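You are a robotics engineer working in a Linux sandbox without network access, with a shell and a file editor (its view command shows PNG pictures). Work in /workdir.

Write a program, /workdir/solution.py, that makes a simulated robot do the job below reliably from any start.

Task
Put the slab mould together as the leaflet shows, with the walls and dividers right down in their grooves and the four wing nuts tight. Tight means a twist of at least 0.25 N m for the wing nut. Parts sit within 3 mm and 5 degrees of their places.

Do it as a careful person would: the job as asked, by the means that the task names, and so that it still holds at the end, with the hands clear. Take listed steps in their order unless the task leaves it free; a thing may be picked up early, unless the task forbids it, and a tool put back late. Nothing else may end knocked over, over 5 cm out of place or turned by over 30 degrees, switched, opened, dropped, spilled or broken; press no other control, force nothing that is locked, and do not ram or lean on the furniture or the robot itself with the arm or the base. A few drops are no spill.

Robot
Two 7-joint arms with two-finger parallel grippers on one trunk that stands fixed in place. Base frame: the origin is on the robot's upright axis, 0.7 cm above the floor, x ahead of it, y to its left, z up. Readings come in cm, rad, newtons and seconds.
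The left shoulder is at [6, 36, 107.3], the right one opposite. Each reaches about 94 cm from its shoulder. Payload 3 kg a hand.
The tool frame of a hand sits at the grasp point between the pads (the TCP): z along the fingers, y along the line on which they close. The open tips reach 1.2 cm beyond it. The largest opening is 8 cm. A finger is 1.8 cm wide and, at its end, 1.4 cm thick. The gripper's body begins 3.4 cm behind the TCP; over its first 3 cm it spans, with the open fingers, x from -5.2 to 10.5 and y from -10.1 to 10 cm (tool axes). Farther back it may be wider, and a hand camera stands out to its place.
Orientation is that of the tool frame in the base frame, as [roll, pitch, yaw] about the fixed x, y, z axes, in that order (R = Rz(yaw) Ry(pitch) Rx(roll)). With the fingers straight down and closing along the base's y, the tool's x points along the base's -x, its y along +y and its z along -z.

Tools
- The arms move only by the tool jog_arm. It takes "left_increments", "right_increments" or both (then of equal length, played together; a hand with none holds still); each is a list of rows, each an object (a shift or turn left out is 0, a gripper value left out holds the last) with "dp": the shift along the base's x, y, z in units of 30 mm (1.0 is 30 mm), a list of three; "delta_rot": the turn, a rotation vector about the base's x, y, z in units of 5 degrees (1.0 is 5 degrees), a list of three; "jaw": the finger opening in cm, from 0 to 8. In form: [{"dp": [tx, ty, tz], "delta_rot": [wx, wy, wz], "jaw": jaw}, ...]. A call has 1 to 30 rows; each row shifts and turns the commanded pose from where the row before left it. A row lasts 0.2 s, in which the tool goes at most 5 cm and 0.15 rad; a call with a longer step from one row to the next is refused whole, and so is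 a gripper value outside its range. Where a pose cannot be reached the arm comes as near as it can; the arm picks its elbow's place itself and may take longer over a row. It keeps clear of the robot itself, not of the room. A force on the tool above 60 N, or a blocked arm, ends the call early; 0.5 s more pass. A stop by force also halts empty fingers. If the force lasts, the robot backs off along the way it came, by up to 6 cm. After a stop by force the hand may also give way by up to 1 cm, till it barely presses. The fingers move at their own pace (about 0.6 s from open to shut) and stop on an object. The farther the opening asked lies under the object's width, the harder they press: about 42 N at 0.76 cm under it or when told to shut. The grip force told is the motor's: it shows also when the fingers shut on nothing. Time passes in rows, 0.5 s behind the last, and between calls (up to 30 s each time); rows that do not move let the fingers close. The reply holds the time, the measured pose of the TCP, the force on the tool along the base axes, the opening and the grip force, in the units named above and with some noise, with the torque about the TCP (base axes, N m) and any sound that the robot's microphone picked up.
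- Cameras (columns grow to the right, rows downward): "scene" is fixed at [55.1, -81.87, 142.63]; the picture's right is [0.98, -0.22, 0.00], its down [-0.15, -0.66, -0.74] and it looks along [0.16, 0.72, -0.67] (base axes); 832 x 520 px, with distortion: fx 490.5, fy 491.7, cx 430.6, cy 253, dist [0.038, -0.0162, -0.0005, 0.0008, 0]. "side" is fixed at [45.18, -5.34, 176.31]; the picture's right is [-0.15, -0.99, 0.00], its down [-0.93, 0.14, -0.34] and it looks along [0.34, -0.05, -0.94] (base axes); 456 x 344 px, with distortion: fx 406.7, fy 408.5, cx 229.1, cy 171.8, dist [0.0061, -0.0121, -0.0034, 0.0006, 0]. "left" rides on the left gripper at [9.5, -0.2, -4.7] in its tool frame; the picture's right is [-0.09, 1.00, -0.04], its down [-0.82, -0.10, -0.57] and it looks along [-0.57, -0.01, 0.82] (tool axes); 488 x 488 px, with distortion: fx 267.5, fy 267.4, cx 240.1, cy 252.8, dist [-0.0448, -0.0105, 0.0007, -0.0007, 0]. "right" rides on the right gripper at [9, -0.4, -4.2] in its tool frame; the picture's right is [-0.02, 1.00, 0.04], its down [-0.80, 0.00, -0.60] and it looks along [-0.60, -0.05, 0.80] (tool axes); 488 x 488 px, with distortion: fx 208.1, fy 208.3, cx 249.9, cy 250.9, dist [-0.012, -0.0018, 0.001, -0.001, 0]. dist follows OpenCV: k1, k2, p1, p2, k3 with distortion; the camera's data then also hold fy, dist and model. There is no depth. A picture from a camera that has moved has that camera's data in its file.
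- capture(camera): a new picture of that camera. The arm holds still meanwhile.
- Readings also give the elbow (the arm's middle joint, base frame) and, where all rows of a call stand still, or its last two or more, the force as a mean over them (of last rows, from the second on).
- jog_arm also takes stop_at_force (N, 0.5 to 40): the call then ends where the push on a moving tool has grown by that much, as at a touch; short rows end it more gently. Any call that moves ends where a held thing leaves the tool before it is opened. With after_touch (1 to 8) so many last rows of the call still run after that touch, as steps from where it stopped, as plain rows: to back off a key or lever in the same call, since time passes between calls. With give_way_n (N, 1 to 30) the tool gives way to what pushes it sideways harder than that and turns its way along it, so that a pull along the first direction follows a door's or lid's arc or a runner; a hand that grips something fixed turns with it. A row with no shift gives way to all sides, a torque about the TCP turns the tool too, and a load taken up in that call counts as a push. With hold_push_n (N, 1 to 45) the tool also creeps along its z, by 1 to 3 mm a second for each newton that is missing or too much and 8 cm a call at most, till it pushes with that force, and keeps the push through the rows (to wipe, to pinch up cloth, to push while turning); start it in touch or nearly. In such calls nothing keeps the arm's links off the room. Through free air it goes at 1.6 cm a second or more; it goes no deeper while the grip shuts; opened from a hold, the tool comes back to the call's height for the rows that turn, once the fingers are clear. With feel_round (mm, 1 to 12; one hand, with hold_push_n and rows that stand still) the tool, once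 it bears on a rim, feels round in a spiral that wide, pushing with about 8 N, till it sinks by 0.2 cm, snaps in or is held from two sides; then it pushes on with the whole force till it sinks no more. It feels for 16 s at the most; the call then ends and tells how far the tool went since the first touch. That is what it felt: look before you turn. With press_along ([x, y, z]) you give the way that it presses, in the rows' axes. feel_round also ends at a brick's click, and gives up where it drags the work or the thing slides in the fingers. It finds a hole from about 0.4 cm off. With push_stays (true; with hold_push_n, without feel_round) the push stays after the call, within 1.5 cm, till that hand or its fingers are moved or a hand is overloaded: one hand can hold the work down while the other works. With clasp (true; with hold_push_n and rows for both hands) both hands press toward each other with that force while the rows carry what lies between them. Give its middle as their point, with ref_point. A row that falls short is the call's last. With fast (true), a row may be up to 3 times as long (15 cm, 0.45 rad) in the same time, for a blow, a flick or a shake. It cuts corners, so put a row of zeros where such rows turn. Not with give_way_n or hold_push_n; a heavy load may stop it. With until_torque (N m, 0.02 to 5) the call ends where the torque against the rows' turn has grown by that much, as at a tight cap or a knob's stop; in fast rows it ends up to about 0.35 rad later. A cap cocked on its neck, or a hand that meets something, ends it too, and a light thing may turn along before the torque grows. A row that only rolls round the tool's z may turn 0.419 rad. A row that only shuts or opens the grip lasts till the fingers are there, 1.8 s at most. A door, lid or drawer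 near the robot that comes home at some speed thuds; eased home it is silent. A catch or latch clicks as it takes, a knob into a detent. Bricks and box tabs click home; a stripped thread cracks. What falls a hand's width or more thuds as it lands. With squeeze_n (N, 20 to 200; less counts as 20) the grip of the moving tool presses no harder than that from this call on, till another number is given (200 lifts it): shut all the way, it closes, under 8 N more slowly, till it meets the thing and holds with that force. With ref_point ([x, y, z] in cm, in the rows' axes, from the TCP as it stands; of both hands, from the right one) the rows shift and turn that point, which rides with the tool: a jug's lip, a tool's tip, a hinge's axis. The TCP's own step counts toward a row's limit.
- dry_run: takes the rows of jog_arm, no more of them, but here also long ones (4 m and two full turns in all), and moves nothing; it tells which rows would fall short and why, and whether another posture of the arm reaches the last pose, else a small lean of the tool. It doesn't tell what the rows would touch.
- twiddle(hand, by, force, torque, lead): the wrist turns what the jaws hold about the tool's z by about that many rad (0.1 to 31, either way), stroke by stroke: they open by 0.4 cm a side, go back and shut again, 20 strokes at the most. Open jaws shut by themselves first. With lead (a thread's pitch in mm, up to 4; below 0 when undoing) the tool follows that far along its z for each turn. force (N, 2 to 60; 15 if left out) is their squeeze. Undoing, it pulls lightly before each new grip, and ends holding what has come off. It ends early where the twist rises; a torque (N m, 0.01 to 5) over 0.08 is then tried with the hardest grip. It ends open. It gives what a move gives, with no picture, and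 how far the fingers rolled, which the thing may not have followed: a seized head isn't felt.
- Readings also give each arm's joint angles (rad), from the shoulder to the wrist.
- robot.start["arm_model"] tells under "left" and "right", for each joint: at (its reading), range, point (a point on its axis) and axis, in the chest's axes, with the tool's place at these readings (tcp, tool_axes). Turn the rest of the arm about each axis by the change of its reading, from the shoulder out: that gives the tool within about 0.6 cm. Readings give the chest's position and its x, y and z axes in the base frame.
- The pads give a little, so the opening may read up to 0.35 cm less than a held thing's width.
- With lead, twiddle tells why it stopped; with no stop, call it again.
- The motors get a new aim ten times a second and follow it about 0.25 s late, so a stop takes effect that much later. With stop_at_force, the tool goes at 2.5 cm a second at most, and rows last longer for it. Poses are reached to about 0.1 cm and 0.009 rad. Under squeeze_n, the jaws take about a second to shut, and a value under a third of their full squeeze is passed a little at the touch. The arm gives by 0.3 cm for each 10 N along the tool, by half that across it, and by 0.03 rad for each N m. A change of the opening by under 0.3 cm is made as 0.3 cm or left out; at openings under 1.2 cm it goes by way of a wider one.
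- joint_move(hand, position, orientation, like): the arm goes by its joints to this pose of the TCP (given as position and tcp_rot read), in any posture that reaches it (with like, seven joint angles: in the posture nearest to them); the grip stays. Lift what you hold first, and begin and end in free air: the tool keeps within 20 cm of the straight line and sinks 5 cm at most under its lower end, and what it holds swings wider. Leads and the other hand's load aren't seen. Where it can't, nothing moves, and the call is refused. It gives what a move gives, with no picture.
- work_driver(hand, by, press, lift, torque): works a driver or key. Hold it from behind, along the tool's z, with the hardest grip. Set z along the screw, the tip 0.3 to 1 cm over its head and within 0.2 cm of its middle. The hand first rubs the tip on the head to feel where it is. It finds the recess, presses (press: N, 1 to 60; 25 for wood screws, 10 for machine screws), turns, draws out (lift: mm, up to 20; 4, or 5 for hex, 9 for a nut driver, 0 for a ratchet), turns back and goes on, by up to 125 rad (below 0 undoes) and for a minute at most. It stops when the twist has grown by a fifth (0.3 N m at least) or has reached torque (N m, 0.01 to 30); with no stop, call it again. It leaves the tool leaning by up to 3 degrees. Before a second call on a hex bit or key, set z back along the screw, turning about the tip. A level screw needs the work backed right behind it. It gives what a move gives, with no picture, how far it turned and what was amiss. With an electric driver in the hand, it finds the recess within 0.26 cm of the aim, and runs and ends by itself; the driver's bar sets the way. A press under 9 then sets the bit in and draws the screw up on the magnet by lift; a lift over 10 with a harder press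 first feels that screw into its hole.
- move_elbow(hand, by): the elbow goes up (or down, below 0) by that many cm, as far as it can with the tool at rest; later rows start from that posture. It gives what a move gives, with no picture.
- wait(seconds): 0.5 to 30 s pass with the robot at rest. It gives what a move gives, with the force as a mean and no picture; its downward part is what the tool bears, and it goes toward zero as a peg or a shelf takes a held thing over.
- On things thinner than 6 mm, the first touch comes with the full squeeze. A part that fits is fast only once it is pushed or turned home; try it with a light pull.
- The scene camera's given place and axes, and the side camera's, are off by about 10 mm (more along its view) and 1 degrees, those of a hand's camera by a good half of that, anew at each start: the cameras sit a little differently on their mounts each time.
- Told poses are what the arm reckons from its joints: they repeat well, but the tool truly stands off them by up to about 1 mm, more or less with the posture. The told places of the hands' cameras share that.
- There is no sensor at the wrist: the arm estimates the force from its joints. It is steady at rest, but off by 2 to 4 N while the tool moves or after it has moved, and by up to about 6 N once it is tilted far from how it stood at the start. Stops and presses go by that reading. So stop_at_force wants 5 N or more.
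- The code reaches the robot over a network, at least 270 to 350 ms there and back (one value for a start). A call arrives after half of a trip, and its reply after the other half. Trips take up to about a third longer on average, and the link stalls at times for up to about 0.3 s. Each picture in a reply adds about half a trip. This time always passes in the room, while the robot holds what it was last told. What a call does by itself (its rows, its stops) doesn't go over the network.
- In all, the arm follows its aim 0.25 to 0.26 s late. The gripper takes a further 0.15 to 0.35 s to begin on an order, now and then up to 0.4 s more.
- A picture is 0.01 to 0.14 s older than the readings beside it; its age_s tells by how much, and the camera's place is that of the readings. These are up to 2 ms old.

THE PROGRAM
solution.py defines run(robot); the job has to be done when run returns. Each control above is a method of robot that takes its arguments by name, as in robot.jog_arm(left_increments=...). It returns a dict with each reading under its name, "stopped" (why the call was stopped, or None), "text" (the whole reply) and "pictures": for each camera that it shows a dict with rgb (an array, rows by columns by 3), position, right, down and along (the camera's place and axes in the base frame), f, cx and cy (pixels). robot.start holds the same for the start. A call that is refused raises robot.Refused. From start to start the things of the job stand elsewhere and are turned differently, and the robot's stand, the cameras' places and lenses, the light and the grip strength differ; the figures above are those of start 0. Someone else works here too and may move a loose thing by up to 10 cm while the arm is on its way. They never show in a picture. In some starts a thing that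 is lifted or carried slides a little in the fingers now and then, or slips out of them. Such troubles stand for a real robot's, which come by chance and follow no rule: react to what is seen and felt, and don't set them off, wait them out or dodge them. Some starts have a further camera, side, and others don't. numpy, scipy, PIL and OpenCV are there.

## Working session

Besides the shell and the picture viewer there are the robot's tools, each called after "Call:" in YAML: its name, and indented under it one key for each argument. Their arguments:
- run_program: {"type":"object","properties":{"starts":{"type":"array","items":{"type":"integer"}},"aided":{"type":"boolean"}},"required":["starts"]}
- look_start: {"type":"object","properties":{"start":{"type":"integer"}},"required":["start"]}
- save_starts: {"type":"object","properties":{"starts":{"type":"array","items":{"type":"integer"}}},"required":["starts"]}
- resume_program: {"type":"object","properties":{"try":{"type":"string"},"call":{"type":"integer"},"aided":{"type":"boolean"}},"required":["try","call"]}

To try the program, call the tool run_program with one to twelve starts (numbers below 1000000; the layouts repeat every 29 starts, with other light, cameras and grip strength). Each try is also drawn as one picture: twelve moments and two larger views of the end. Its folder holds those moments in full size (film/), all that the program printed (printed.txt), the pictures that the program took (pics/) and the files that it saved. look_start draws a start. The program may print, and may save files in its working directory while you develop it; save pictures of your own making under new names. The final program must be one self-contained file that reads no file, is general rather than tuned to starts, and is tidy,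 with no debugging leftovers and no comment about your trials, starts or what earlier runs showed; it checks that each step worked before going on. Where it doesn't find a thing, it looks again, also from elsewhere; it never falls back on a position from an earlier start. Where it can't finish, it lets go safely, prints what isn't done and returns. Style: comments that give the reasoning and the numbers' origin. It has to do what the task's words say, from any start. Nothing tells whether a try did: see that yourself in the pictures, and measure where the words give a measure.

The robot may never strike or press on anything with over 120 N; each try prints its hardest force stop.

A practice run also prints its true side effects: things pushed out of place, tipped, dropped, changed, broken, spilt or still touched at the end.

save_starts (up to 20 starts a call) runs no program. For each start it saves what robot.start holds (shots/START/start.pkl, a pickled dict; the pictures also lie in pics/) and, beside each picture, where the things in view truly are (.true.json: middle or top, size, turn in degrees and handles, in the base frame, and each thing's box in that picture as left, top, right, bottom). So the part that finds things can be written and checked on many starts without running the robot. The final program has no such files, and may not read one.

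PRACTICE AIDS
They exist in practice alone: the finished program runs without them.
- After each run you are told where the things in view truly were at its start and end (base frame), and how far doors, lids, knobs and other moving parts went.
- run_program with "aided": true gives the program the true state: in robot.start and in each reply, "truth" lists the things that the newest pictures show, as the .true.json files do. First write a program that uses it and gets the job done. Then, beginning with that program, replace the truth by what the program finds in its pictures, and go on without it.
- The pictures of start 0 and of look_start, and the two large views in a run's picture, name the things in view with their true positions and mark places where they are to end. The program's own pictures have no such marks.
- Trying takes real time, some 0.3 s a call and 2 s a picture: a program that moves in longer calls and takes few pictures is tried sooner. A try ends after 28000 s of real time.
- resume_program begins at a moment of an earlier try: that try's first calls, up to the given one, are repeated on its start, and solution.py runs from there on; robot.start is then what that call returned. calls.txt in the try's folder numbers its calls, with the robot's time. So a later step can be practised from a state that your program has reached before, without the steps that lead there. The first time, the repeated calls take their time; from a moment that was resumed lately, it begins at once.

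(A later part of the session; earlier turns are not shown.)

```bash
cd /workdir && cat src/e_handling.py
```

```text
# --------------------------------------------------------------------------
# Picking up and setting down
# --------------------------------------------------------------------------

# `grasp` is the tool's pose in the part's frame, `goal` the pose the part is to get.
Plan = collections.namedtuple("Plan", "cost arm part grasp opening goal")
BACK_OFF = 12.0  # how far from its grasp a hand is clear of a slab that the other one holds


def tip_depth(lean):
    """How far below the TCP the leaning fingertips end, with 0.2 to spare."""
    return 1.4 * np.cos(np.radians(lean)) + 0.95 * abs(np.sin(np.radians(lean)))


def lies_flat(part):
    return bool(abs(part.pose[2, 2]) < 0.65)


def footing(slab):
    """A frame along the slab, level across it, at the height of its lowest long edge."""
    along = slab.pose[:3, 0]
    across = unit(np.cross(Z, along))
    frame = pose(slab.centre, np.column_stack([along, across, np.cross(along, across)]))
    return frame @ pose(apply(inverse(frame), slab.corners)[:, 2].min() * Z)


def squared(part):
    """The part as it will stand between shut pads: they set a leaning slab straight."""
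    if part.kind == "wing nut" or lies_flat(part):
        return part
    return part.at(footing(part) @ pose(part.shape.high * Z, turn(180 * (part.pose[2, 2] < 0) * X)))


def slab_grasps(part):
    reach, (_, thickness, height) = part.shape.size[0] / 2 - 0.6, part.shape.size
    for offset, yaw in itertools.product(np.linspace(-reach, reach, 2 * int(reach / 1.2) + 1), (0, 180)):
        if lies_flat(part):
            # The other hand has to take it over, 9 away on the side without the camera.
            ahead = offset if yaw else -offset
            for lean, rise in itertools.product((0, -10, 10, -20, 20), np.arange(0, thickness - 0.25, 0.37)):
                if ahead + reach > 9:
                    yield (0.06 * (ahead - 4.5) ** 2 + 0.2 * abs(lean) + 6 * rise,
                           hand_pose((offset, 0, tip_depth(lean) + rise), yaw, lean))
        else:
            low = height < 2.5   # far-leaning pads would hold it by a corner only
            for lean, depth in itertools.product((0, -10, 10, -20, 20) + (() if low else (-28, 28, -36, -44)),
                                                 (1.2,) if low else (1.2, 0.3)):
                yield (0.3 * abs(offset) + 0.08 * offset ** 2 + (0.2 if low else 0.08) * abs(lean) + (depth < 1),
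                       hand_pose((offset, 0, max(height - depth, tip_depth(lean))), yaw, lean))


def nut_grasps(lying):
    for quarter in range(0, 360, 90):
        by_tips = quarter % 180 > 0
        for off in (0, -15, 15, -30, 30):
            for lean in (0, 10, 15, -15, -30) + ((21, 26, 31, -40, -48, -55) if lying and by_tips and not off else ()):
                yield 0.2 * abs(lean) + 0.15 * abs(off), hand_pose(tip_depth(lean) * Z, quarter + off, lean)
        # At a board's edge one finger stops on the board, but along the bore the pads still get the hub's top.
        if lying and not by_tips:
            for rise, aside, off in itertools.product((0, BOARD), (0, -0.6, 0.6), (0, -15, 15)):
                yield (6 * (rise > 0) + 8 * abs(aside) + 0.15 * abs(off),
                       hand_pose((tip_depth(0) + rise) * Z, quarter + off) @ pose(aside * X))


def grasps(part):
    """Grasps from above as (cost, grasp), the plainest first."""
    if part.kind == "wing nut":   # aimed at the middle of the wings' outer edges
        foot = pose((*apply(part.pose, 0.3 * Z)[:2], part.corners[:, 2].min()), turn(heading(part.pose[:3, 0]) * Z))
        tools = nut_grasps(lies_flat(part))
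    else:
        foot, tools = footing(part), slab_grasps(part)
    return sorted(((cost, inverse(part.pose) @ foot @ tool) for cost, tool in tools), key=lambda g: g[0])


def span(part, tool):
    """The opening at which the pads meet the part."""
    return 2 * abs(apply(inverse(tool), part.corners)[:, 1]).max()


def strain(arm, tool):
    """A cost that grows toward full stretch, a straight wrist or a roll stop; infinite out of reach."""
    if not (arm.reaches(tool, 0.7) and arm.reaches(shifted(tool, 9 * Z), 0.4)):
        return np.inf
    spare, bend, roll = arm.posture(tool)[:3]
    return (max(0.0, 3.0 - spare) + 15 * max(0.0, 1.3 - spare) + 0.5 * max(0.0, 28 - bend)
            + max(0.0, abs(roll - arm.roll_range.mean()) - 100) / 50)


def by_wing_tips(grasp):
    """Whether a grasp on a nut that lies on its side can stand it up: the pads close
    square to the bore, and the hand does not come from the foot's side."""
    return abs(grasp[2, 1]) < 0.1 and grasp[2, 2] < 0.1


@contextlib.contextmanager
def supposing(part, other_pose):
    true_pose, part.pose = part.pose, other_pose
    try:
        yield
    finally:
        part.pose = true_pose


class Handler(Scene):
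    """Plans and does the moves that bring a part from one place to another."""

    def __init__(self, robot):
        super().__init__(robot)
        self.tried = []   # the tool's poses at all picks so far

    def hand_gap(self, arm, tool, opening, part):
        """Room around the fingers at this pose. The bulk of the hand, whose
        place is less sure, needs 0.5 more, and 2 from what it can't rise above."""
        fingers, *bulk = gripper(tool, opening)
        things = self.things(but=[part])
        tall = [thing for thing in things if thing.kind in ("room", "leaflet")]
        return min(fingers.gap(things), *(min(b.gap(things, 1.5) - 0.5, b.gap(tall, 3) - 2) for b in bulk),
                   *(thing.outside(arm.balls(tool)).min() - LINK_RADIUS - 1.6 * (thing in tall) for thing in things))

    def plan(self, part, arms, goals, allowed=lambda grasp: True, useful=lambda: True):
        """The cheapest way to bring the part to one of the (cost, pose) goals, or None.
        `useful` is asked with the part at a goal, and tells if the work can go on from there."""
        @functools.lru_cache(maxsize=None)
        def leads_on(k):
            with supposing(part, goals[k][1]):
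                return useful()

        best, gripped = Plan(np.inf, *[None] * 5), squared(part)
        for (cost, grasp), arm in itertools.product(grasps(gripped), arms):
            tool = gripped.pose @ grasp
            if cost >= best.cost or not allowed(grasp):
                continue
            # A part that is still where it was gripped before has had no luck with that grasp.
            cost += strain(arm, tool) + 4 * sum(np.all(abs(tool - old)[:3, 3] < (0.8, 0.8, 0.5))
                                                and abs(tool[:3, 1] @ old[:3, 1]) > 0.95 for old in self.tried)
            if cost >= best.cost or min(b.gap([part]) for b in gripper(tool, 8)[1:]) < 0.4:
                continue
            # Share the free room between the fingers' insides and outsides.
            play = next((p for p in (0.7, 0.45, 0.3, 0.2, 0.12) if cost + 1.2 / p < best.cost
                         and self.hand_gap(arm, tool, span(part, tool) + 2 * p, part) >= min(p, 0.3) - 0.05), None)
            if play is None:
                continue
            cost, opening = cost + 1.2 / play, span(part, tool) + 2 * play
            for total, k in sorted((cost + extra + strain(arm, goal @ grasp), k) for k, (extra, goal) in enumerate(goals)
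                                   if cost + extra < best.cost):
                if total < best.cost and self.hand_gap(arm, goals[k][1] @ grasp, opening, part) > 0 and leads_on(k):
                    best = Plan(total, arm, part, grasp, opening, goals[k][1])
        return best if best.arm else None

    def pick(self, plan):
        arm, part = plan.arm, plan.part
        gripped = squared(part)
        tool = gripped.pose @ plan.grasp
        log('pick',arm.name,part.kind,pp(tool),'off',plan.grasp[:3,3],'open',plan.opening,'cost',plan.cost) #D
        rise = part.corners[:, 2].max() + 2.5 - tool[2, 3]
        self.tried.append(tool)
        self.travel(arm, shifted(tool, rise * Z), plan.opening)
        arm.settle(shifted(tool, rise * Z))
        # Someone may have moved the part while the hand was on its way.
        there = colour_share(part, [arm.look()], self.things(), unseen=1.0)
        log('  there',there,'opening',arm.opening) #D
        if there < 0.4:
            self.loose.remove(part)
            raise Trouble(f"the {part.kind} has moved")
        left = arm.lower(rise)
        if left > 0.3:
            raise Trouble(f"the fingers met something above the {part.kind}")
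        if lies_flat(part) and part.kind.endswith(("nut", "divider")):
            # On their sides these are gripped very low: find the support by touch.
            arm.lower(0.5 + BOARD if part.kind == "wing nut" else 0.7, 0.1, 5.0)
            arm.lift(0.06)
        arm.grip(0.0)
        log('  left',left,'grip',arm.opening,'span',span(gripped,tool),'dz',arm.pose[2,3]-tool[2,3],arm.read('ft_force')) #D
        # The pads give, so the opening reads up to 0.35 under the true width.
        width = span(gripped, tool)
        least = width - 0.4 if part.kind != "wing nut" else 0.6 if abs(plan.grasp[0, 1]) < 0.7 else part.shape.size[0] - 0.6
        if not max(0.15, least) < arm.opening < width + 0.25:
            arm.grip(plan.opening)
            raise Trouble(f"the fingers missed the {part.kind}")
        self.loose.remove(part)
        # Closing centres the part and lines it up; along the pads it stays as it stood.
        held = inverse(plan.grasp)
        held[[0, 2], 3] = (inverse(arm.pose) @ gripped.pose)[[0, 2], 3]
        arm.load, arm.load_width, arm.load_origin = part.at(held), arm.opening, gripped.pose

    def check_load(self, arm):
        if arm.opening < max(0.12, arm.load_width - 0.5):
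            kind, arm.load = arm.load.kind, None
            raise Trouble(f"the {kind} slipped out of the fingers")

    def carry(self, arm, goal):
        self.travel(arm, goal @ inverse(arm.load.pose))
        self.check_load(arm)

    def release(self, arm):
        """Let go of the load and rise clear of it; returns it where it was left."""
        part, arm.load = arm.load.at(arm.pose @ arm.load.pose), None
        arm.grip(min(8.0, arm.opening + 1.2))
        arm.lift(part.corners[:, 2].max() + 3 - arm.pose[2, 3])
        return part

    def set_down(self, arm, goal):
        self.carry(arm, shifted(goal, 2 * Z))
        left = arm.lower(3.8, 0.25, 5.0)
        log('  set down',pp(arm.pose),'left',left-1.8,arm.read('ft_force')) #D
        arm.lift(0.05)
        part = self.release(arm)
        if part.pose[2, 2] > 0.7:   # it rocks onto its foot
            foot = apply(part.pose, part.shape.low * Z) * (1, 1, 0) + part.at(goal).corners[:, 2].min() * Z
            part.pose = pose(foot - part.shape.low * Z, turn(swing(part.pose[:3, 2], Z)) @ part.pose[:3, :3])
        self.loose.append(part)

    def free_spots(self, arm, part, avoid=()):
        """Plain, level patches on the table or a board with room for the part, as
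        (point, yaw), the roomiest first. A nut's patch has room for a leaning hand too."""
        across = arm.side * self.bench.axes[:, 1]
        near = self.bench.middle + (self.bench.inside(self.bench.middle) - 10).clip(None, 15) * -self.bench.axes[:, 0]
        views = self.look_at(arm, [(near + aside * across, 0, 70, 28) for aside in (18, 30, 42)])
        self.update(views)
        grid, found = Grid(near[:2] + 28 * across[:2], (18, 30), 0.5), []
        things = [b for b in self.things(but=[part]) if b.kind not in ("table", "board")] + list(avoid)
        patch = (Grid((3, 0), (5.2, 2.2), 0.5) if part.kind == "wing nut" else
                 Grid((0, 0), (part.shape.size[0] / 2 + 0.5, 2.2), 0.5)).points(0).reshape(-1, 3)
        for rise in (0, BOARD):
            cells = grid.points(self.bench.height + rise)
            plain = grid.agreed(grid.layers(views, "plain", cells[0, 0, 2], things), 0.4, least=1) > 0.5
            green = grid.agreed(grid.layers(views, "table", cells[0, 0, 2], things), 0.5, least=1) > 0.5
            plain &= (green == (rise == 0)) & (self.bench.inside(cells) > 1.5)
            spots = [s for s in cells[::3, ::3][plain[::3, ::3]] if strain(arm, hand_pose(s + 3 * (X + Z))) == 0]
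            for spot, yaw in itertools.product(spots, range(0, 360, 30)):
                if grid.lookup(plain, spot + patch @ turn(yaw * Z).T).all():
                    along = spot + 0.5 * Z + np.outer(np.linspace(-0.5, 0.5, 9), turn(yaw * Z) @ (part.shape.size * X))
                    room = min(b.outside(along).min() * (3 if b.kind == "wing nut" else 1) for b in things)
                    merit = min(room, 12) + min(self.bench.inside(spot), 8) - 0.05 * np.linalg.norm(spot - part.centre)
                    found += [(merit, spot, yaw)] * int(room > 2.5)
        spots = []
        for _, spot, yaw in sorted(found, key=lambda f: -f[0]):
            alike = [np.linalg.norm(spot - other) for other, other_yaw in spots if other_yaw == yaw]
            if len(alike) < 5 and min(alike, default=9) > 4:
                spots.append((spot, yaw))
        log('free spots',len(found),len(spots),spots[:2]) #D
        return spots

    def plan_aside(self, part, arm, spots, useful):
        """The plan that stands a part on one of the spots. Where a nut that lies on its
        side has no room for that, the plan lays it where it has."""
        lying = part.kind == "wing nut" and part.pose[2, 2] < 0.9

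        def resting_at(spot, yaw, tip, roll=0):
            rotation = turn(yaw * Z) @ turn(tip * X) @ turn(roll * Z)
            return pose(spot - (part.shape.corners @ rotation[2]).min() * Z, rotation)

        def goals(tips, yaws):
            roll = heading(part.pose[2, 1::-1]) if lying else 0
            return [(0.05 * rank + 0.07 * (tip - tips[0]) ** 2, resting_at(spot, spot_yaw + yaw, tip, roll))
                    for (rank, (spot, spot_yaw)), yaw, tip in itertools.product(enumerate(spots), yaws, tips)]

        def stand_up():
            # Near the table the hand can lean through 80 degrees at best, but a nut let
            # go about 30 degrees from upright rocks onto its foot (it topples at 42).
            return self.plan(part, [arm], goals((25, 30, 35, 38), (-90,)), by_wing_tips)

        def stand_up_if_toppled():
            foot = np.r_[part.centre[:2], part.corners[:, 2].min()]
            with supposing(part, resting_at(foot, heading(part.pose[:3, 0]), TOPPLED)):
                return stand_up()

        if lying:
            as_it_lies = goals((angle_between(part.pose[:3, 2], Z),), (0, 90, 180, 270))
            return stand_up() or self.plan(part, [arm], as_it_lies, useful=lambda: useful() or stand_up_if_toppled())
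        return self.plan(part, [arm], goals((0,), (0, 90) if part.kind == "wing nut" else (0,)), useful=useful)

    def move_aside(self, parts, avoid=(), useful=lambda part: True):
        """Bring the first of these parts that can be moved to a place with room around it."""
        arm = self.nearest_arm(parts[0].centre)
        spots = self.free_spots(arm, parts[0], avoid)
        for part in parts:
            plan_now = functools.partial(self.plan_aside, part, arm, spots, functools.partial(useful, part))
            if part in self.loose and (part is parts[-1] or plan_now()):
                self.inspect(arm, part)
                plan = part in self.loose and plan_now()
                if plan:
                    log('aside',part.kind,'to',plan.goal[:3,3],plan.goal[2,:3],pp(plan.goal@plan.grasp)) #D
                    self.pick(plan)
                    self.set_down(arm, plan.goal)
            if part not in self.loose:   # moved, or seen elsewhere: plan afresh
                return
        raise Trouble(f"found no way to move the {parts[0].kind}")

    def cost_if_pushed(self, part, push, cost_after):
        """The cost of the work that follows a push; infinite where the part can't go there."""
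        moved = part.at(shifted(part.pose, push))
        cost = sum(3 if b.kind == "wing nut" else np.inf for b in self.things(but=[part])
                   if moved.gap([b]) < min(-0.1 if b.kind == "board" else 0.05, part.gap([b]) - 0.15))
        if cost == np.inf or self.bench.inside((moved.corners + moved.centre) / 2).min() < 0:
            return np.inf
        with supposing(part, moved.pose):
            return cost + cost_after() + np.linalg.norm(push)

    def shove(self, part, cost_after):
        """Move a slab with the shut fingertips till it juts out past whatever stands too
        near for a finger: push it by its end or, where it lies flat, drag it by its face.
        `cost_after` is asked with the part moved. Returns whether there was a way to."""
        foot, (length, thickness, height), flat = footing(part), part.shape.size, lies_flat(part)
        moves = [way * distance * X for way in (-1, 1) for distance in ((3.5, 6, 9, 12) if flat else (3.5, 6))]
        options = []
        for move in moves + flat * [distance * Y for distance in (-4, -2, 2, 4)]:
            push = foot[:3, :3] @ move * (1, 1, 0)
            cost = self.cost_if_pushed(part, push, cost_after)
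            if cost == np.inf:
                continue
            for arm, yaw, lean, off in itertools.product(self.arms, (0, 90, 180, 270), (0, 20), (0, -0.5, 0.5, -1, 1)):
                half_depth, half_width = (1.5, 0.9) if yaw % 180 else (1.2, 1.4)   # of the shut fingertips
                if flat:   # pressed off its middle, it would swing round when dragged sideways
                    at = (off * (length / 2 - 2) * (not move[1]), 0, part.centre[2] - foot[2, 3] + thickness / 2 + tip_depth(lean))
                else:
                    at = (-np.sign(move[0]) * (length / 2 + half_depth + 0.7), off * (half_width - 0.4),
                          max(0.7 * height * part.pose[2, 2], tip_depth(lean) + 0.2))
                start = foot @ hand_pose(at, yaw, lean)
                tools = [shifted(start, share * (push + 0.7 * unit(push))) for share in np.linspace(0, 1, 4)]
                total = cost + max(strain(arm, t) for t in tools) + abs(off) + 0.1 * lean
                if (total < np.inf and (not flat or self.bench.inside(tools[-1][:3, 3]) > 1.5)
                        and all(self.hand_gap(arm, t, 0, part) > 0.25 for t in tools)):
                    options.append((total, arm, start, tools[-1]))
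        log('shove',part.kind,len(options),[(o[0],pp(o[2]),(o[3]-o[2])[:2,3]) for o in sorted(options,key=lambda o:o[0])[:1]]) #D
        if options:
            self.push(part, *min(options, key=lambda o: o[0])[1:])
        return bool(options)

    def push(self, part, arm, start, end):
        way = unit((end - start)[:3, 3])
        self.travel(arm, shifted(start, 5 * Z), 0)
        if lies_flat(part):
            arm.lower(6)
            # The rubber pads hold it better than the table does.
            arm.slide(shifted(arm.aim, (end - start)[:3, 3]), 0.3, hold_push_n=6, stop_at_force=15)
            arm.aim = arm.pose
        elif arm.lower(5) < 0.3:
            arm.slide(end, 0.3, stop_at_force=10)
            arm.slide(shifted(arm.aim, -0.7 * way))
        part.pose = shifted(part.pose, max(0, (arm.pose - start)[:3, 3] @ way) * way)
        arm.lift(5)

    def plan_hand_over(self, part, goals):
        """A slab that lies flat can be gripped by its edges only, and has to go in by its
        faces. Returns one plan to bring it to where the hands meet, both canted by 45
        degrees, and one for the other hand to take it on to a goal; or None."""
        first = self.plan(part, self.arms, [(0, part.pose)])
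        if first is None:
            return None
        holder, taker, opening = first.arm, first.arm.other, part.shape.size[1] + 3.5
        holding, best = gripper(first.grasp, 8), Plan(np.inf, *[None] * 5)
        for cost, grasp in grasps(part.at(pose())):
            if cost < best.cost and all(b.gap(holding, 2) >= 2 for b in gripper(grasp, opening)):
                for extra, goal in goals:
                    total = cost + extra + strain(taker, goal @ grasp)
                    if total < best.cost and self.hand_gap(taker, goal @ grasp, opening - 2, part) > 0:
                        best = Plan(total, taker, part, grasp, opening, goal)
        if best.arm is None:
            return None
        options, tilt = [], turn(swing((first.grasp + best.grasp)[:3, 2], -Z))
        for x, y, yaw in itertools.product((52, 58, 64), (-10, 0, 10), range(0, 360, 15)):
            meeting = pose((x, y, self.mould.centre[2] + 17), turn(yaw * Z) @ tilt)
            tools = {plan.arm: [meeting @ plan.grasp @ pose(-back * Z) for back in (0, BACK_OFF)] for plan in (first, best)}
            cost = sum(strain(arm, tool) for arm in tools for tool in tools[arm])
            if cost < np.inf and all(self.clearance(arm, tool, 8) >= 2 for arm in tools for tool in tools[arm]):
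                room = holder.room(tools[holder][0], tools[taker][1])
                options += [(cost - room + 0.1 * abs(y) + 0.1 * abs(x - 64), meeting)] * int(room > 3.2)
        log('meet',part.kind,first.cost,first.grasp[:3,3],best.cost,best.grasp[:3,3],len(options)) #D
        return (first._replace(goal=min(options, key=lambda o: o[0])[1]), best) if options else None

    def hand_over(self, first, second):
        holder, taker = first.arm, second.arm
        self.park(taker)
        self.pick(first)
        self.carry(holder, first.goal)
        tool = holder.pose @ holder.load.pose @ second.grasp
        self.travel(taker, tool @ pose(-BACK_OFF * Z), second.opening)
        if not taker.slide(tool, 0.5, stop_at_force=12):
            taker.grip(0.0)
        log('handover',pp(holder.pose),pp(taker.pose),apart(taker.pose,tool),taker.opening,holder.opening,taker.read('ft_force')) #D
        if not -0.25 < taker.opening - first.part.shape.size[1] < 0.3:
            taker.grip(second.opening)
            taker.slide(tool @ pose(-BACK_OFF * Z))
            raise Trouble(f"the other hand missed the {first.part.kind}")
        taker.load, holder.load = first.part.at(inverse(second.grasp)), None
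        taker.load.pose[2, 3] += (inverse(taker.pose) @ tool)[2, 3]
        holder.grip(8.0)
        holder.slide(holder.aim @ pose(-BACK_OFF * Z))
        taker.load_width, taker.load_origin = taker.opening, second.goal

    def nearest_arm(self, point):
        return min(self.arms, key=lambda arm: np.linalg.norm(point - arm.shoulder))
```

```bash
cd /workdir && sed -n 1,330p src/f_job.py
```

```text
# --------------------------------------------------------------------------
# The assembly
# --------------------------------------------------------------------------

# The leaflet's steps in order. Each part's place in the mould as (x, y, z, yaw),
# with the walls' grooves facing inward, and how far it slides down into it.
WALL_TOP = 5.6 - GROOVE_DEPTH
BAR_TOP = WALL_TOP + 1.3
STEPS = (("long wall", [(0, -8.25, WALL_TOP - 2.8, 0), (0, 8.25, WALL_TOP - 2.8, 180)], GROOVE_DEPTH),
         ("short wall", [(11.25, 0, WALL_TOP - 2.8, 90), (-11.25, 0, WALL_TOP - 2.8, -90)], 5.6),
         ("white divider", [(0, y, 2.45, 0) for y in (-2.617, 2.617)], WALL_TOP),
         ("blue divider", [(x, 0, 2.45, 90) for x in (-3.617, 3.617)], WALL_TOP),
         ("clamp bar", [(x, 0, WALL_TOP + 0.65, 90) for x in (-11.25, 11.25)], STUD_TOP - WALL_TOP),
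         ("wing nut", [(x, y, BAR_TOP + 1.05, 0) for x, y in STUDS], STUD_TOP - BAR_TOP))
FREE_STROKES = 9     # of the 13 or so half turns, at 0.1 a turn, from a stud's tip to the bar
FAST, SLOW = 23, 8   # degrees a row, on a free thread and toward the end
WINGS_CLEAR = 4.8    # the wings, 3.6 across, have to pass between the open fingers
TIGHT = 0.45         # N m: the 0.25 asked for, with a margin for the arm's estimate of it
HALF_TURN = pose(rotation=turn(180 * Z))


class Job(Handler):
    def __init__(self, robot):
        super().__init__(robot)
        # A degenerate fit in numpy or Qhull is worth another look, like any other trouble.
        self.setbacks = (Trouble, robot.Refused, ValueError, RuntimeError)
        self.base_in_reach = False
        self.unchecked = []   # nuts on their studs that are not known to be tight

    def slots(self, kind):
        """The places for this kind of part that are still empty, in the mould's frame."""
        places = next(places for name, places, _ in STEPS if name == kind)
        slots = [pose(np.multiply(place[:3], self.shapes[kind].scale), turn(place[3] * Z)) for place in places]
        return [slot for slot in slots if all(apart(slot, b.pose)[0] > 0.1 for b in self.placed)]

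    def travel_in(self, kind):
        return next(depth for name, _, depth in STEPS if name == kind) * self.shapes[kind].scale

    # ---- Bringing the base within reach

    def overreach(self, base):
        """By how much the hardest of the empty places lies beyond easy reach."""
        worst = -np.inf
        for kind, arms, slot in self.duties:
            place, beyond = base @ slot, []
            for arm in arms:
                way = (place[:3, 3] - arm.shoulder)[:2]
                # Gripping a long part off its middle, or leaning along it, gains about 6.
                gain = 0 if kind == "wing nut" else 6 * abs(unit(way) @ place[:2, 0])
                beyond.append(np.linalg.norm(way) - gain - (arm.upper + arm.fore + arm.offset - 3))
            worst = max(worst, min(beyond))
        return worst

    def plan_pull(self):
        """Where to slide the base, and the parts that lie in its way."""
        self.duties = [(kind, self.arms if kind == "wing nut" else
                        {self.nearest_arm(b.centre) for b in self.loose if b.kind == kind} or self.arms, slot)
                       for kind in KIT for slot in self.slots(kind)]
        start, shape = self.mould.pose, self.shapes["base"]
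        rim = shape.points[shape.points[:, 2] < shape.low[2] + 0.01][::2] + 0.4 * Z

        def outline_gap(body, path):
            """Distance, seen from above, from the moving base to a body."""
            points = np.concatenate([apply(inverse(p), body.points) for p in path])
            return (abs(points[:, :2]) - shape.high[:2]).max(1).min()

        options = []
        for back, aside, spin in itertools.product(range(-2, 21), range(-12, 13, 2), range(-20, 21, 5)):
            goal = pose(start[:3, 3] + (-back, aside, 0), turn(spin * Z) @ start[:3, :3])
            # It may jut over the table's edge only so far that pressing a wall in can't tip it.
            jut = -self.bench.inside(apply(goal, np.array([11.25 * X, -11.25 * X, 8.25 * Y, -8.25 * Y]) * shape.scale)).min()
            if jut < 2.5:
                beyond = self.overreach(goal)
                options.append((max(0, beyond + 1) + 4 * max(0, beyond - 0.8) + 0.5 * max(0, jut + 2)
                                + 0.03 * np.hypot(back, aside) + 0.02 * abs(spin), goal))
        best = (np.inf, start, [])
        for cost, goal in sorted(options, key=lambda o: o[0]):
            if cost >= best[0]:
                break
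            path = [between(start, goal, share) for share in np.linspace(0.2, 1, 5)]
            for body in self.boards + [b for b in self.fixtures if b.kind == "leaflet"]:
                cost += 3 * max(0, min(0.7, outline_gap(body, [start])) - outline_gap(body, path))
            blocking = [b for b in self.loose if outline_gap(b, path) < min(0.5, outline_gap(b, [start]) - 0.1)]
            cost += sum({"wing nut": 1.0, "clamp bar": 2.5}.get(b.kind, 8.0) for b in blocking)
            # The hand will need room between the finished mould and the nuts.
            cost += sum(0.03 * max(0, 5 - outline_gap(b, [goal]).clip(0)) ** 2 for b in self.loose if b.kind == "wing nut")
            if cost < best[0]:
                best = (cost, goal, blocking)
        log('pull',start[:2,3],'->',best[1][:2,3],'spin',apart(start,best[1])[1],'cost',best[0],'beyond',self.overreach(best[1]),'inside',self.bench.inside(best[1][:3,3]),[b.kind for b in best[2]]) #D
        return best[1:]

    def pull_base(self):
        """Slide the base nearer by its two front studs, one in each hand."""
        goal, blocking = self.plan_pull()
        if apart(self.mould.pose, goal)[0] < 2.5 and self.overreach(self.mould.pose) < max(0.5, self.overreach(goal) + 0.5):
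            self.base_in_reach = True
            return
        if blocking:
            self.move_aside(blocking[:1], [self.mould.at(between(self.mould.pose, goal, share)) for share in (0.5, 1)])
            return
        left, right = self.arms
        start = self.mould.pose
        self.locate_mould(self.look_at(right, [(self.mould.centre, yaw, 55, 27) for yaw in (0, 70)]))
        if apart(start, self.mould.pose)[0] > 1:
            return
        start = self.mould.pose
        studs = apply(start, np.array([(x, y, STUD_TOP) for x, y in STUDS]) * self.shapes["base"].scale)
        studs = sorted(sorted(studs, key=lambda s: s[0])[:2], key=lambda s: -s[1])
        yaw = heading(studs[1] - studs[0])
        holds = {left: hand_pose(studs[0] - 2.6 * Z, yaw), right: hand_pose(studs[1] - 2.6 * Z, yaw + 180)}
        for arm in (right, left):
            self.travel(arm, shifted(holds[arm], 6 * Z), 2.5)
        for arm in self.arms:
            if arm.lower(6, 0.5) > 0.3:
                raise Trouble("the fingers met something above a stud")
        for arm in self.arms:
            arm.grip(0.0)
        if all(0.25 < arm.opening < 0.9 for arm in self.arms):
            motions = [between(start, goal, k / 25) @ inverse(start) for k in range(1, 26)]
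            rows = {arm.name + "_increments": arm.rows([motion @ arm.aim for motion in motions]) for arm in self.arms}
            # It slides with under 10 N; much more means that it has run into something.
            left.readings.update(self.robot.jog_arm(**rows, stop_at_force=20))
            log('pulled',left.readings['stopped'],[a.read('ft_force') for a in self.arms]) #D
            ends = [arm.pose[:3, 3] for arm in self.arms]
            spin = turn((heading(ends[1] - ends[0]) - yaw) * Z)
            self.mould.pose = pose((np.mean(ends, 0) - spin @ np.mean(studs, 0)) * (1, 1, 0), spin) @ start
        for arm in self.arms:
            arm.aim = arm.pose
            arm.grip(2.5)
        for arm in self.arms:
            arm.lift(6)
        self.park(right)
        self.locate_mould(self.look_at(left, [(self.mould.centre, yaw, 55, 27) for yaw in (-90, -20)]))
        self.base_in_reach = apart(self.mould.pose, goal)[0] < 1.5

    # ---- Walls, dividers and bars

    def vantage(self, arm, goal, highest):
        """The pose from which the other hand best sees what the holding hand's camera,
        which looks along the load, can't: how the load has slid and tipped in the grip."""
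        watcher, depth = arm.other, self.travel_in(arm.load.kind)
        part = arm.load.at(shifted(goal, (depth - 0.5) * Z))
        tools = [shifted(goal, rise * Z) @ inverse(arm.load.pose) for rise in (depth, 0, highest + 1)]
        best, least = None, np.inf
        for yaw, dip in itertools.product(range(0, 360, 15), (22, 36, 50)):
            for distance in (21, 24, 27, 30, 34, 39):
                tool = watcher.watching(part.centre - 1.5 * Z, yaw, dip, distance)
                if (watcher.reaches(tool, 1.5, 30) and all(watcher.room(tool, t) > 4 for t in tools)
                        and self.clearance(watcher, tool, 8) >= 2):
                    points, _, _, gradients = watcher.imagine(tool, tools[0]).edges(part, self.things())
                    levers = leverage(part.pose, points, gradients)[:, [0, 2, 4]]
                    # What counts is the doubt at the part's ends, where a degree is about 0.2 cm.
                    doubt = np.diag(np.linalg.inv(levers.T @ levers + np.eye(3))) @ (1, 1, 0.2 ** 2)
                    if doubt < least:
                        best, least = tool, doubt
                    break
        if best is None:
            raise Trouble("the other hand finds no place to watch from")
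        log('vantage',pp(best),least**.5) #D
        return best

    def measure(self, arm, part):
        """Where a part in or under the hand is, from both hands' cameras. The mould is
        fitted in the same pictures, so that the arms' and cameras' own errors cancel."""
        views = near, far = arm.look(), arm.other.look()
        self.locate_mould([far], [part])
        seen_from_afar = self.mould.pose
        hunt(self.mould, [near], self.loose + [part], (0.1, 0.1, 0.07, 0, 0, 0.2))
        far.told = self.mould.pose @ inverse(seen_from_afar) @ far.told
        refine({self.mould: (0.1, 0.1, 0.05, 0, 0, 0.3)}, views, self.loose + [part], trim=CAMERA_ERROR)
        # Between flat pads a part can only slide and swivel; a large slip has to prove itself.
        fits = []
        for slip, handicap in ((0.1, 0.0), (0.6, 0.06)):
            fit = part.at(part.pose)
            hunt(fit, views, self.things(), (slip, 0.04, slip, 0, 10 * slip, 0))
            refine({fit: (0.2, 0.05, 0.2, 0.02, 1, 0.1)}, views, self.things(), reaches=(3, 2, 2))
            fits.append((edge_share(fit, views, self.things()) - handicap, fit))
        share, fit = max(fits, key=lambda f: f[0])
        _d=inverse(part.pose)@fit.pose; log('   in hand',_d[:3,3],rotvec_of(_d[:3,:3]),'shares',[round(float(f[0]),2) for f in fits],'arms',self.mould.centre-seen_from_afar[:3,3],'views',[v.index for v in views]); NOTES.setdefault('fits',[]).append(([(v.index,v.trim,v.told) for v in views],part.kind,fit.pose,self.mould.pose,[(b.kind,b.pose) for b in self.placed],part.pose)) #D
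        if share < 0.3:
            raise Trouble(f"can't make out the {part.kind}")
        return fit

    def measure_load(self, arm, slot):
        """The load's pose in its slot's frame."""
        self.check_load(arm)
        part = self.measure(arm, arm.load.at(arm.pose @ arm.load.pose))
        slip = inverse(arm.pose @ arm.load.pose) @ part.pose
        arm.load.pose = nudged(arm.load.pose, np.r_[slip[:3, 3] * (1, 0, 1), rotvec_of(slip[:3, :3]) * Y])
        arm.aim = arm.pose
        return inverse(self.mould.pose @ slot) @ part.pose

    def insert(self, arm, slot):
        """Line the load up over its slot, work it in and press it home."""
        kind, depth = arm.load.kind, self.travel_in(arm.load.kind)
        ends = np.outer((-0.5, 0.5), arm.load.shape.size * X)

        def tool_at(height):
            """The tool's pose that holds the load square and this far above its seat."""
            seat = self.mould.pose @ slot
            return seat @ pose(height * Z) @ inverse(seat @ offset) @ arm.pose

        # Till the mould has been seen again the load stays above its studs.
        over_studs = self.shapes["base"].high[2] + 1.2 - arm.load.at(slot).corners[:, 2].min()
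        vantage = self.vantage(arm, self.mould.pose @ slot, over_studs)
        if self.way(arm.other, arm.other.pose, vantage, 8, True):
            self.travel(arm.other, vantage, 8)
        self.carry(arm, shifted(self.mould.pose @ slot, over_studs * Z))
        self.travel(arm.other, vantage, 8)
        for width in (0.15, 0.22, 0.3):
            for _ in range(4):
                offset = self.measure_load(arm, slot)
                log('  hover error',offset[:3,3]-(depth+.6)*Z,rotvec_of(offset[:3,:3])) #D
                if abs(apply(offset, ends) - ends - (depth + 0.6) * Z).max() < 0.3:
                    break
                arm.slide(tool_at(depth + 0.6), 0.5, stop_at_force=10)
            # An end that catches on the rim swivels the part under less force than
            # the arm can feel, so the cameras check that both ends have entered.
            for sweep in (width, 1.4 * width, 1.4 * width):
                entry = tool_at(depth - 0.2)
                arm.slide(shifted(entry, max(0, arm.aim[2, 3] - entry[2, 3] - 0.4) * Z), 0.3, stop_at_force=20)
                arm.wiggle(entry, self.mould.pose @ slot, sweep, min(0.5, depth - 0.2), stop_at_force=25)
                _f=arm.read('ft_force') #D
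                offset = self.measure_load(arm, slot)
                sunk = depth - apply(offset, ends)[:, 2]
                log('  entered',sunk,'off',offset[:2,3],rotvec_of(offset[:3,:3]),_f) #D
                if sunk.min() > 0.3:
                    break
            home = tool_at(0)
            if sunk.min() > 0.3 and self.press_home(arm, home, self.mould.pose @ slot):
                break
            arm.lift(home[2, 3] + depth + 0.8 - arm.aim[2, 3])
        else:
            raise Trouble(f"the {kind} does not go in")
        part = self.measure(arm, self.release(arm).at(self.mould.pose @ slot))
        _d=inverse(self.mould.pose@slot)@part.pose; log('  SEATED',kind,_d[:3,3],rotvec_of(_d[:3,:3])) #D
        error = abs(apply(inverse(self.mould.pose @ slot) @ part.pose, ends) - ends).max()
        self.loose.append(part)
        # The pictures are good to about 0.15. Where they leave doubt, touch decides:
        # a part can be right down only in its grooves or on its studs.
        if error > 0.8 or (error > 0.25 and not self.pressed_down(part, self.mould.pose @ slot)):
            raise Trouble(f"the {kind} is not in its place")
        self.loose.remove(part)
        self.add_to_mould(kind, slot)

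    def pressed_down(self, part, seat):
        """Press on both ends of a part with the shut fingers; tells if they are down."""
        heights = []
        for x in np.array((-1, 1)) * min(part.shape.high[0] - 2.5, 8):   # clear of walls and studs
            top = apply(seat, (x, 0, part.shape.high[2]))
            options = [(arm, hand_pose(top + (tip_depth(lean) - 0.2) * Z, heading(seat[:3, 0]) + yaw, lean), abs(lean))
                       for arm in self.arms for yaw in (0, 180) for lean in (0, -20, 20)]
            arm, tool, _ = min(options, key=lambda o: strain(*o[:2]) + 0.1 * o[2] + 0.01 * sum(apart(o[0].pose, o[1])))
            self.travel(arm, shifted(tool, 4 * Z), 0)
            arm.settle(shifted(tool, 4 * Z))
            arm.lower(3)
            arm.lower(1.8, 0.12, 12)
            heights.append(arm.pose[2, 3] - tool[2, 3])
            arm.lift(4)
        log('  FELT',part.kind,np.array(heights)) #D
        return max(heights) < 0.22

    def press_home(self, arm, home, seat):
        """Push an entered part down, easing it past whatever stops it on the way
        (the dividers' slots meet at half depth). Returns whether it got right down."""
        for sweep, push in ((0.12, 8), (0.2, 8), (0.28, 12), (0.2, 20)):
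            arm.slide(shifted(home, (arm.aim[2, 3] - home[2, 3]) * Z), stop_at_force=20)
            arm.lower(arm.aim[2, 3] - home[2, 3] + 0.7, 0.3, push + 4)
            log('  pressed',arm.pose[2,3]-home[2,3],arm.read('ft_force')) #D
            if arm.pose[2, 3] - home[2, 3] < 0.2:
                return True
            arm.wiggle(arm.aim, seat, sweep, 0, hold_push_n=push)
            arm.aim = arm.pose
            log('  eased',arm.pose[2,3]-home[2,3],arm.read('ft_force')) #D
        return arm.pose[2, 3] - home[2, 3] < 0.2

    def slab_step(self, kind):
        """Put in one more wall, divider or bar, or take it a step toward that."""
        turns = [pose()] if "wall" in kind else [pose(), HALF_TURN]
        slots = [slot @ half for slot in self.slots(kind) for half in turns]
        parts = self.loose_parts(kind)
        goals = [(0, self.mould.pose @ slot) for slot in slots]

        def plans():
            """Each part's best plan for each place, costed with what that leaves to its twin."""
            table = {(part, k): self.plan(part, self.arms, goals[k:k + len(turns)]) for part in self.loose
                     if part.kind == kind and not lies_flat(part) for k in range(0, len(slots), len(turns))}
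            log('plans',[(k,p and round(p.cost,1)) for (_,k),p in table.items()]) #D
            return [plan._replace(cost=plan.cost + 0.7 * min([twin.cost if twin else 30 for (other, j), twin in table.items()
                                                              if other is not part and j != k], default=0))
                    for (part, k), plan in table.items() if plan]

        def cost_alone(part, limit=np.inf):
            plan = self.plan(part, self.arms, [(0, part.pose)] if lies_flat(part) else goals)
            return plan.cost if plan and plan.cost < limit else np.inf

        # Where neither part has a plan they take turns, since either may be in the other's way.
        plan = min(plans(), key=lambda p: p.cost, default=None)
        part = plan.part if plan else parts[0]
        self.loose.sort(key=lambda b: b is part)
        self.inspect(plan.arm if plan else self.nearest_arm(part.centre), part)
        if part not in self.loose:
            return
        slabs = [b for b in self.loose if b is not part and b.kind != "wing nut"]
        if lies_flat(part) or (kind != "clamp bar" and part.gap(slabs + [self.mould], 4) < 3):
            now = cost_alone(part)
            if now > 12 and self.shove(part, lambda: cost_alone(part, now - 2)):
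                return
        if lies_flat(part):
            first, plan = self.plan_hand_over(part, goals + self.way_stations(part)) or (None, None)
            if plan is None:
                raise Trouble(f"found no way to stand the {kind} up")
            self.hand_over(first, plan)
        else:
            plan = min((p for p in plans() if p.part is part), key=lambda p: p.cost, default=None)
            plan = plan or self.plan(part, self.arms, self.way_stations(part))
            if plan is None:
                self.move_aside([part])
                return
            self.pick(plan)
        for slot, (_, goal) in zip(slots, goals):
            if goal is plan.goal:
                self.insert(plan.arm, slot)
                return
        self.set_down(plan.arm, plan.goal)

    def way_stations(self, part):
        """Goals for a part that no one grip brings to its place. The mould's floor, or for a bar
```

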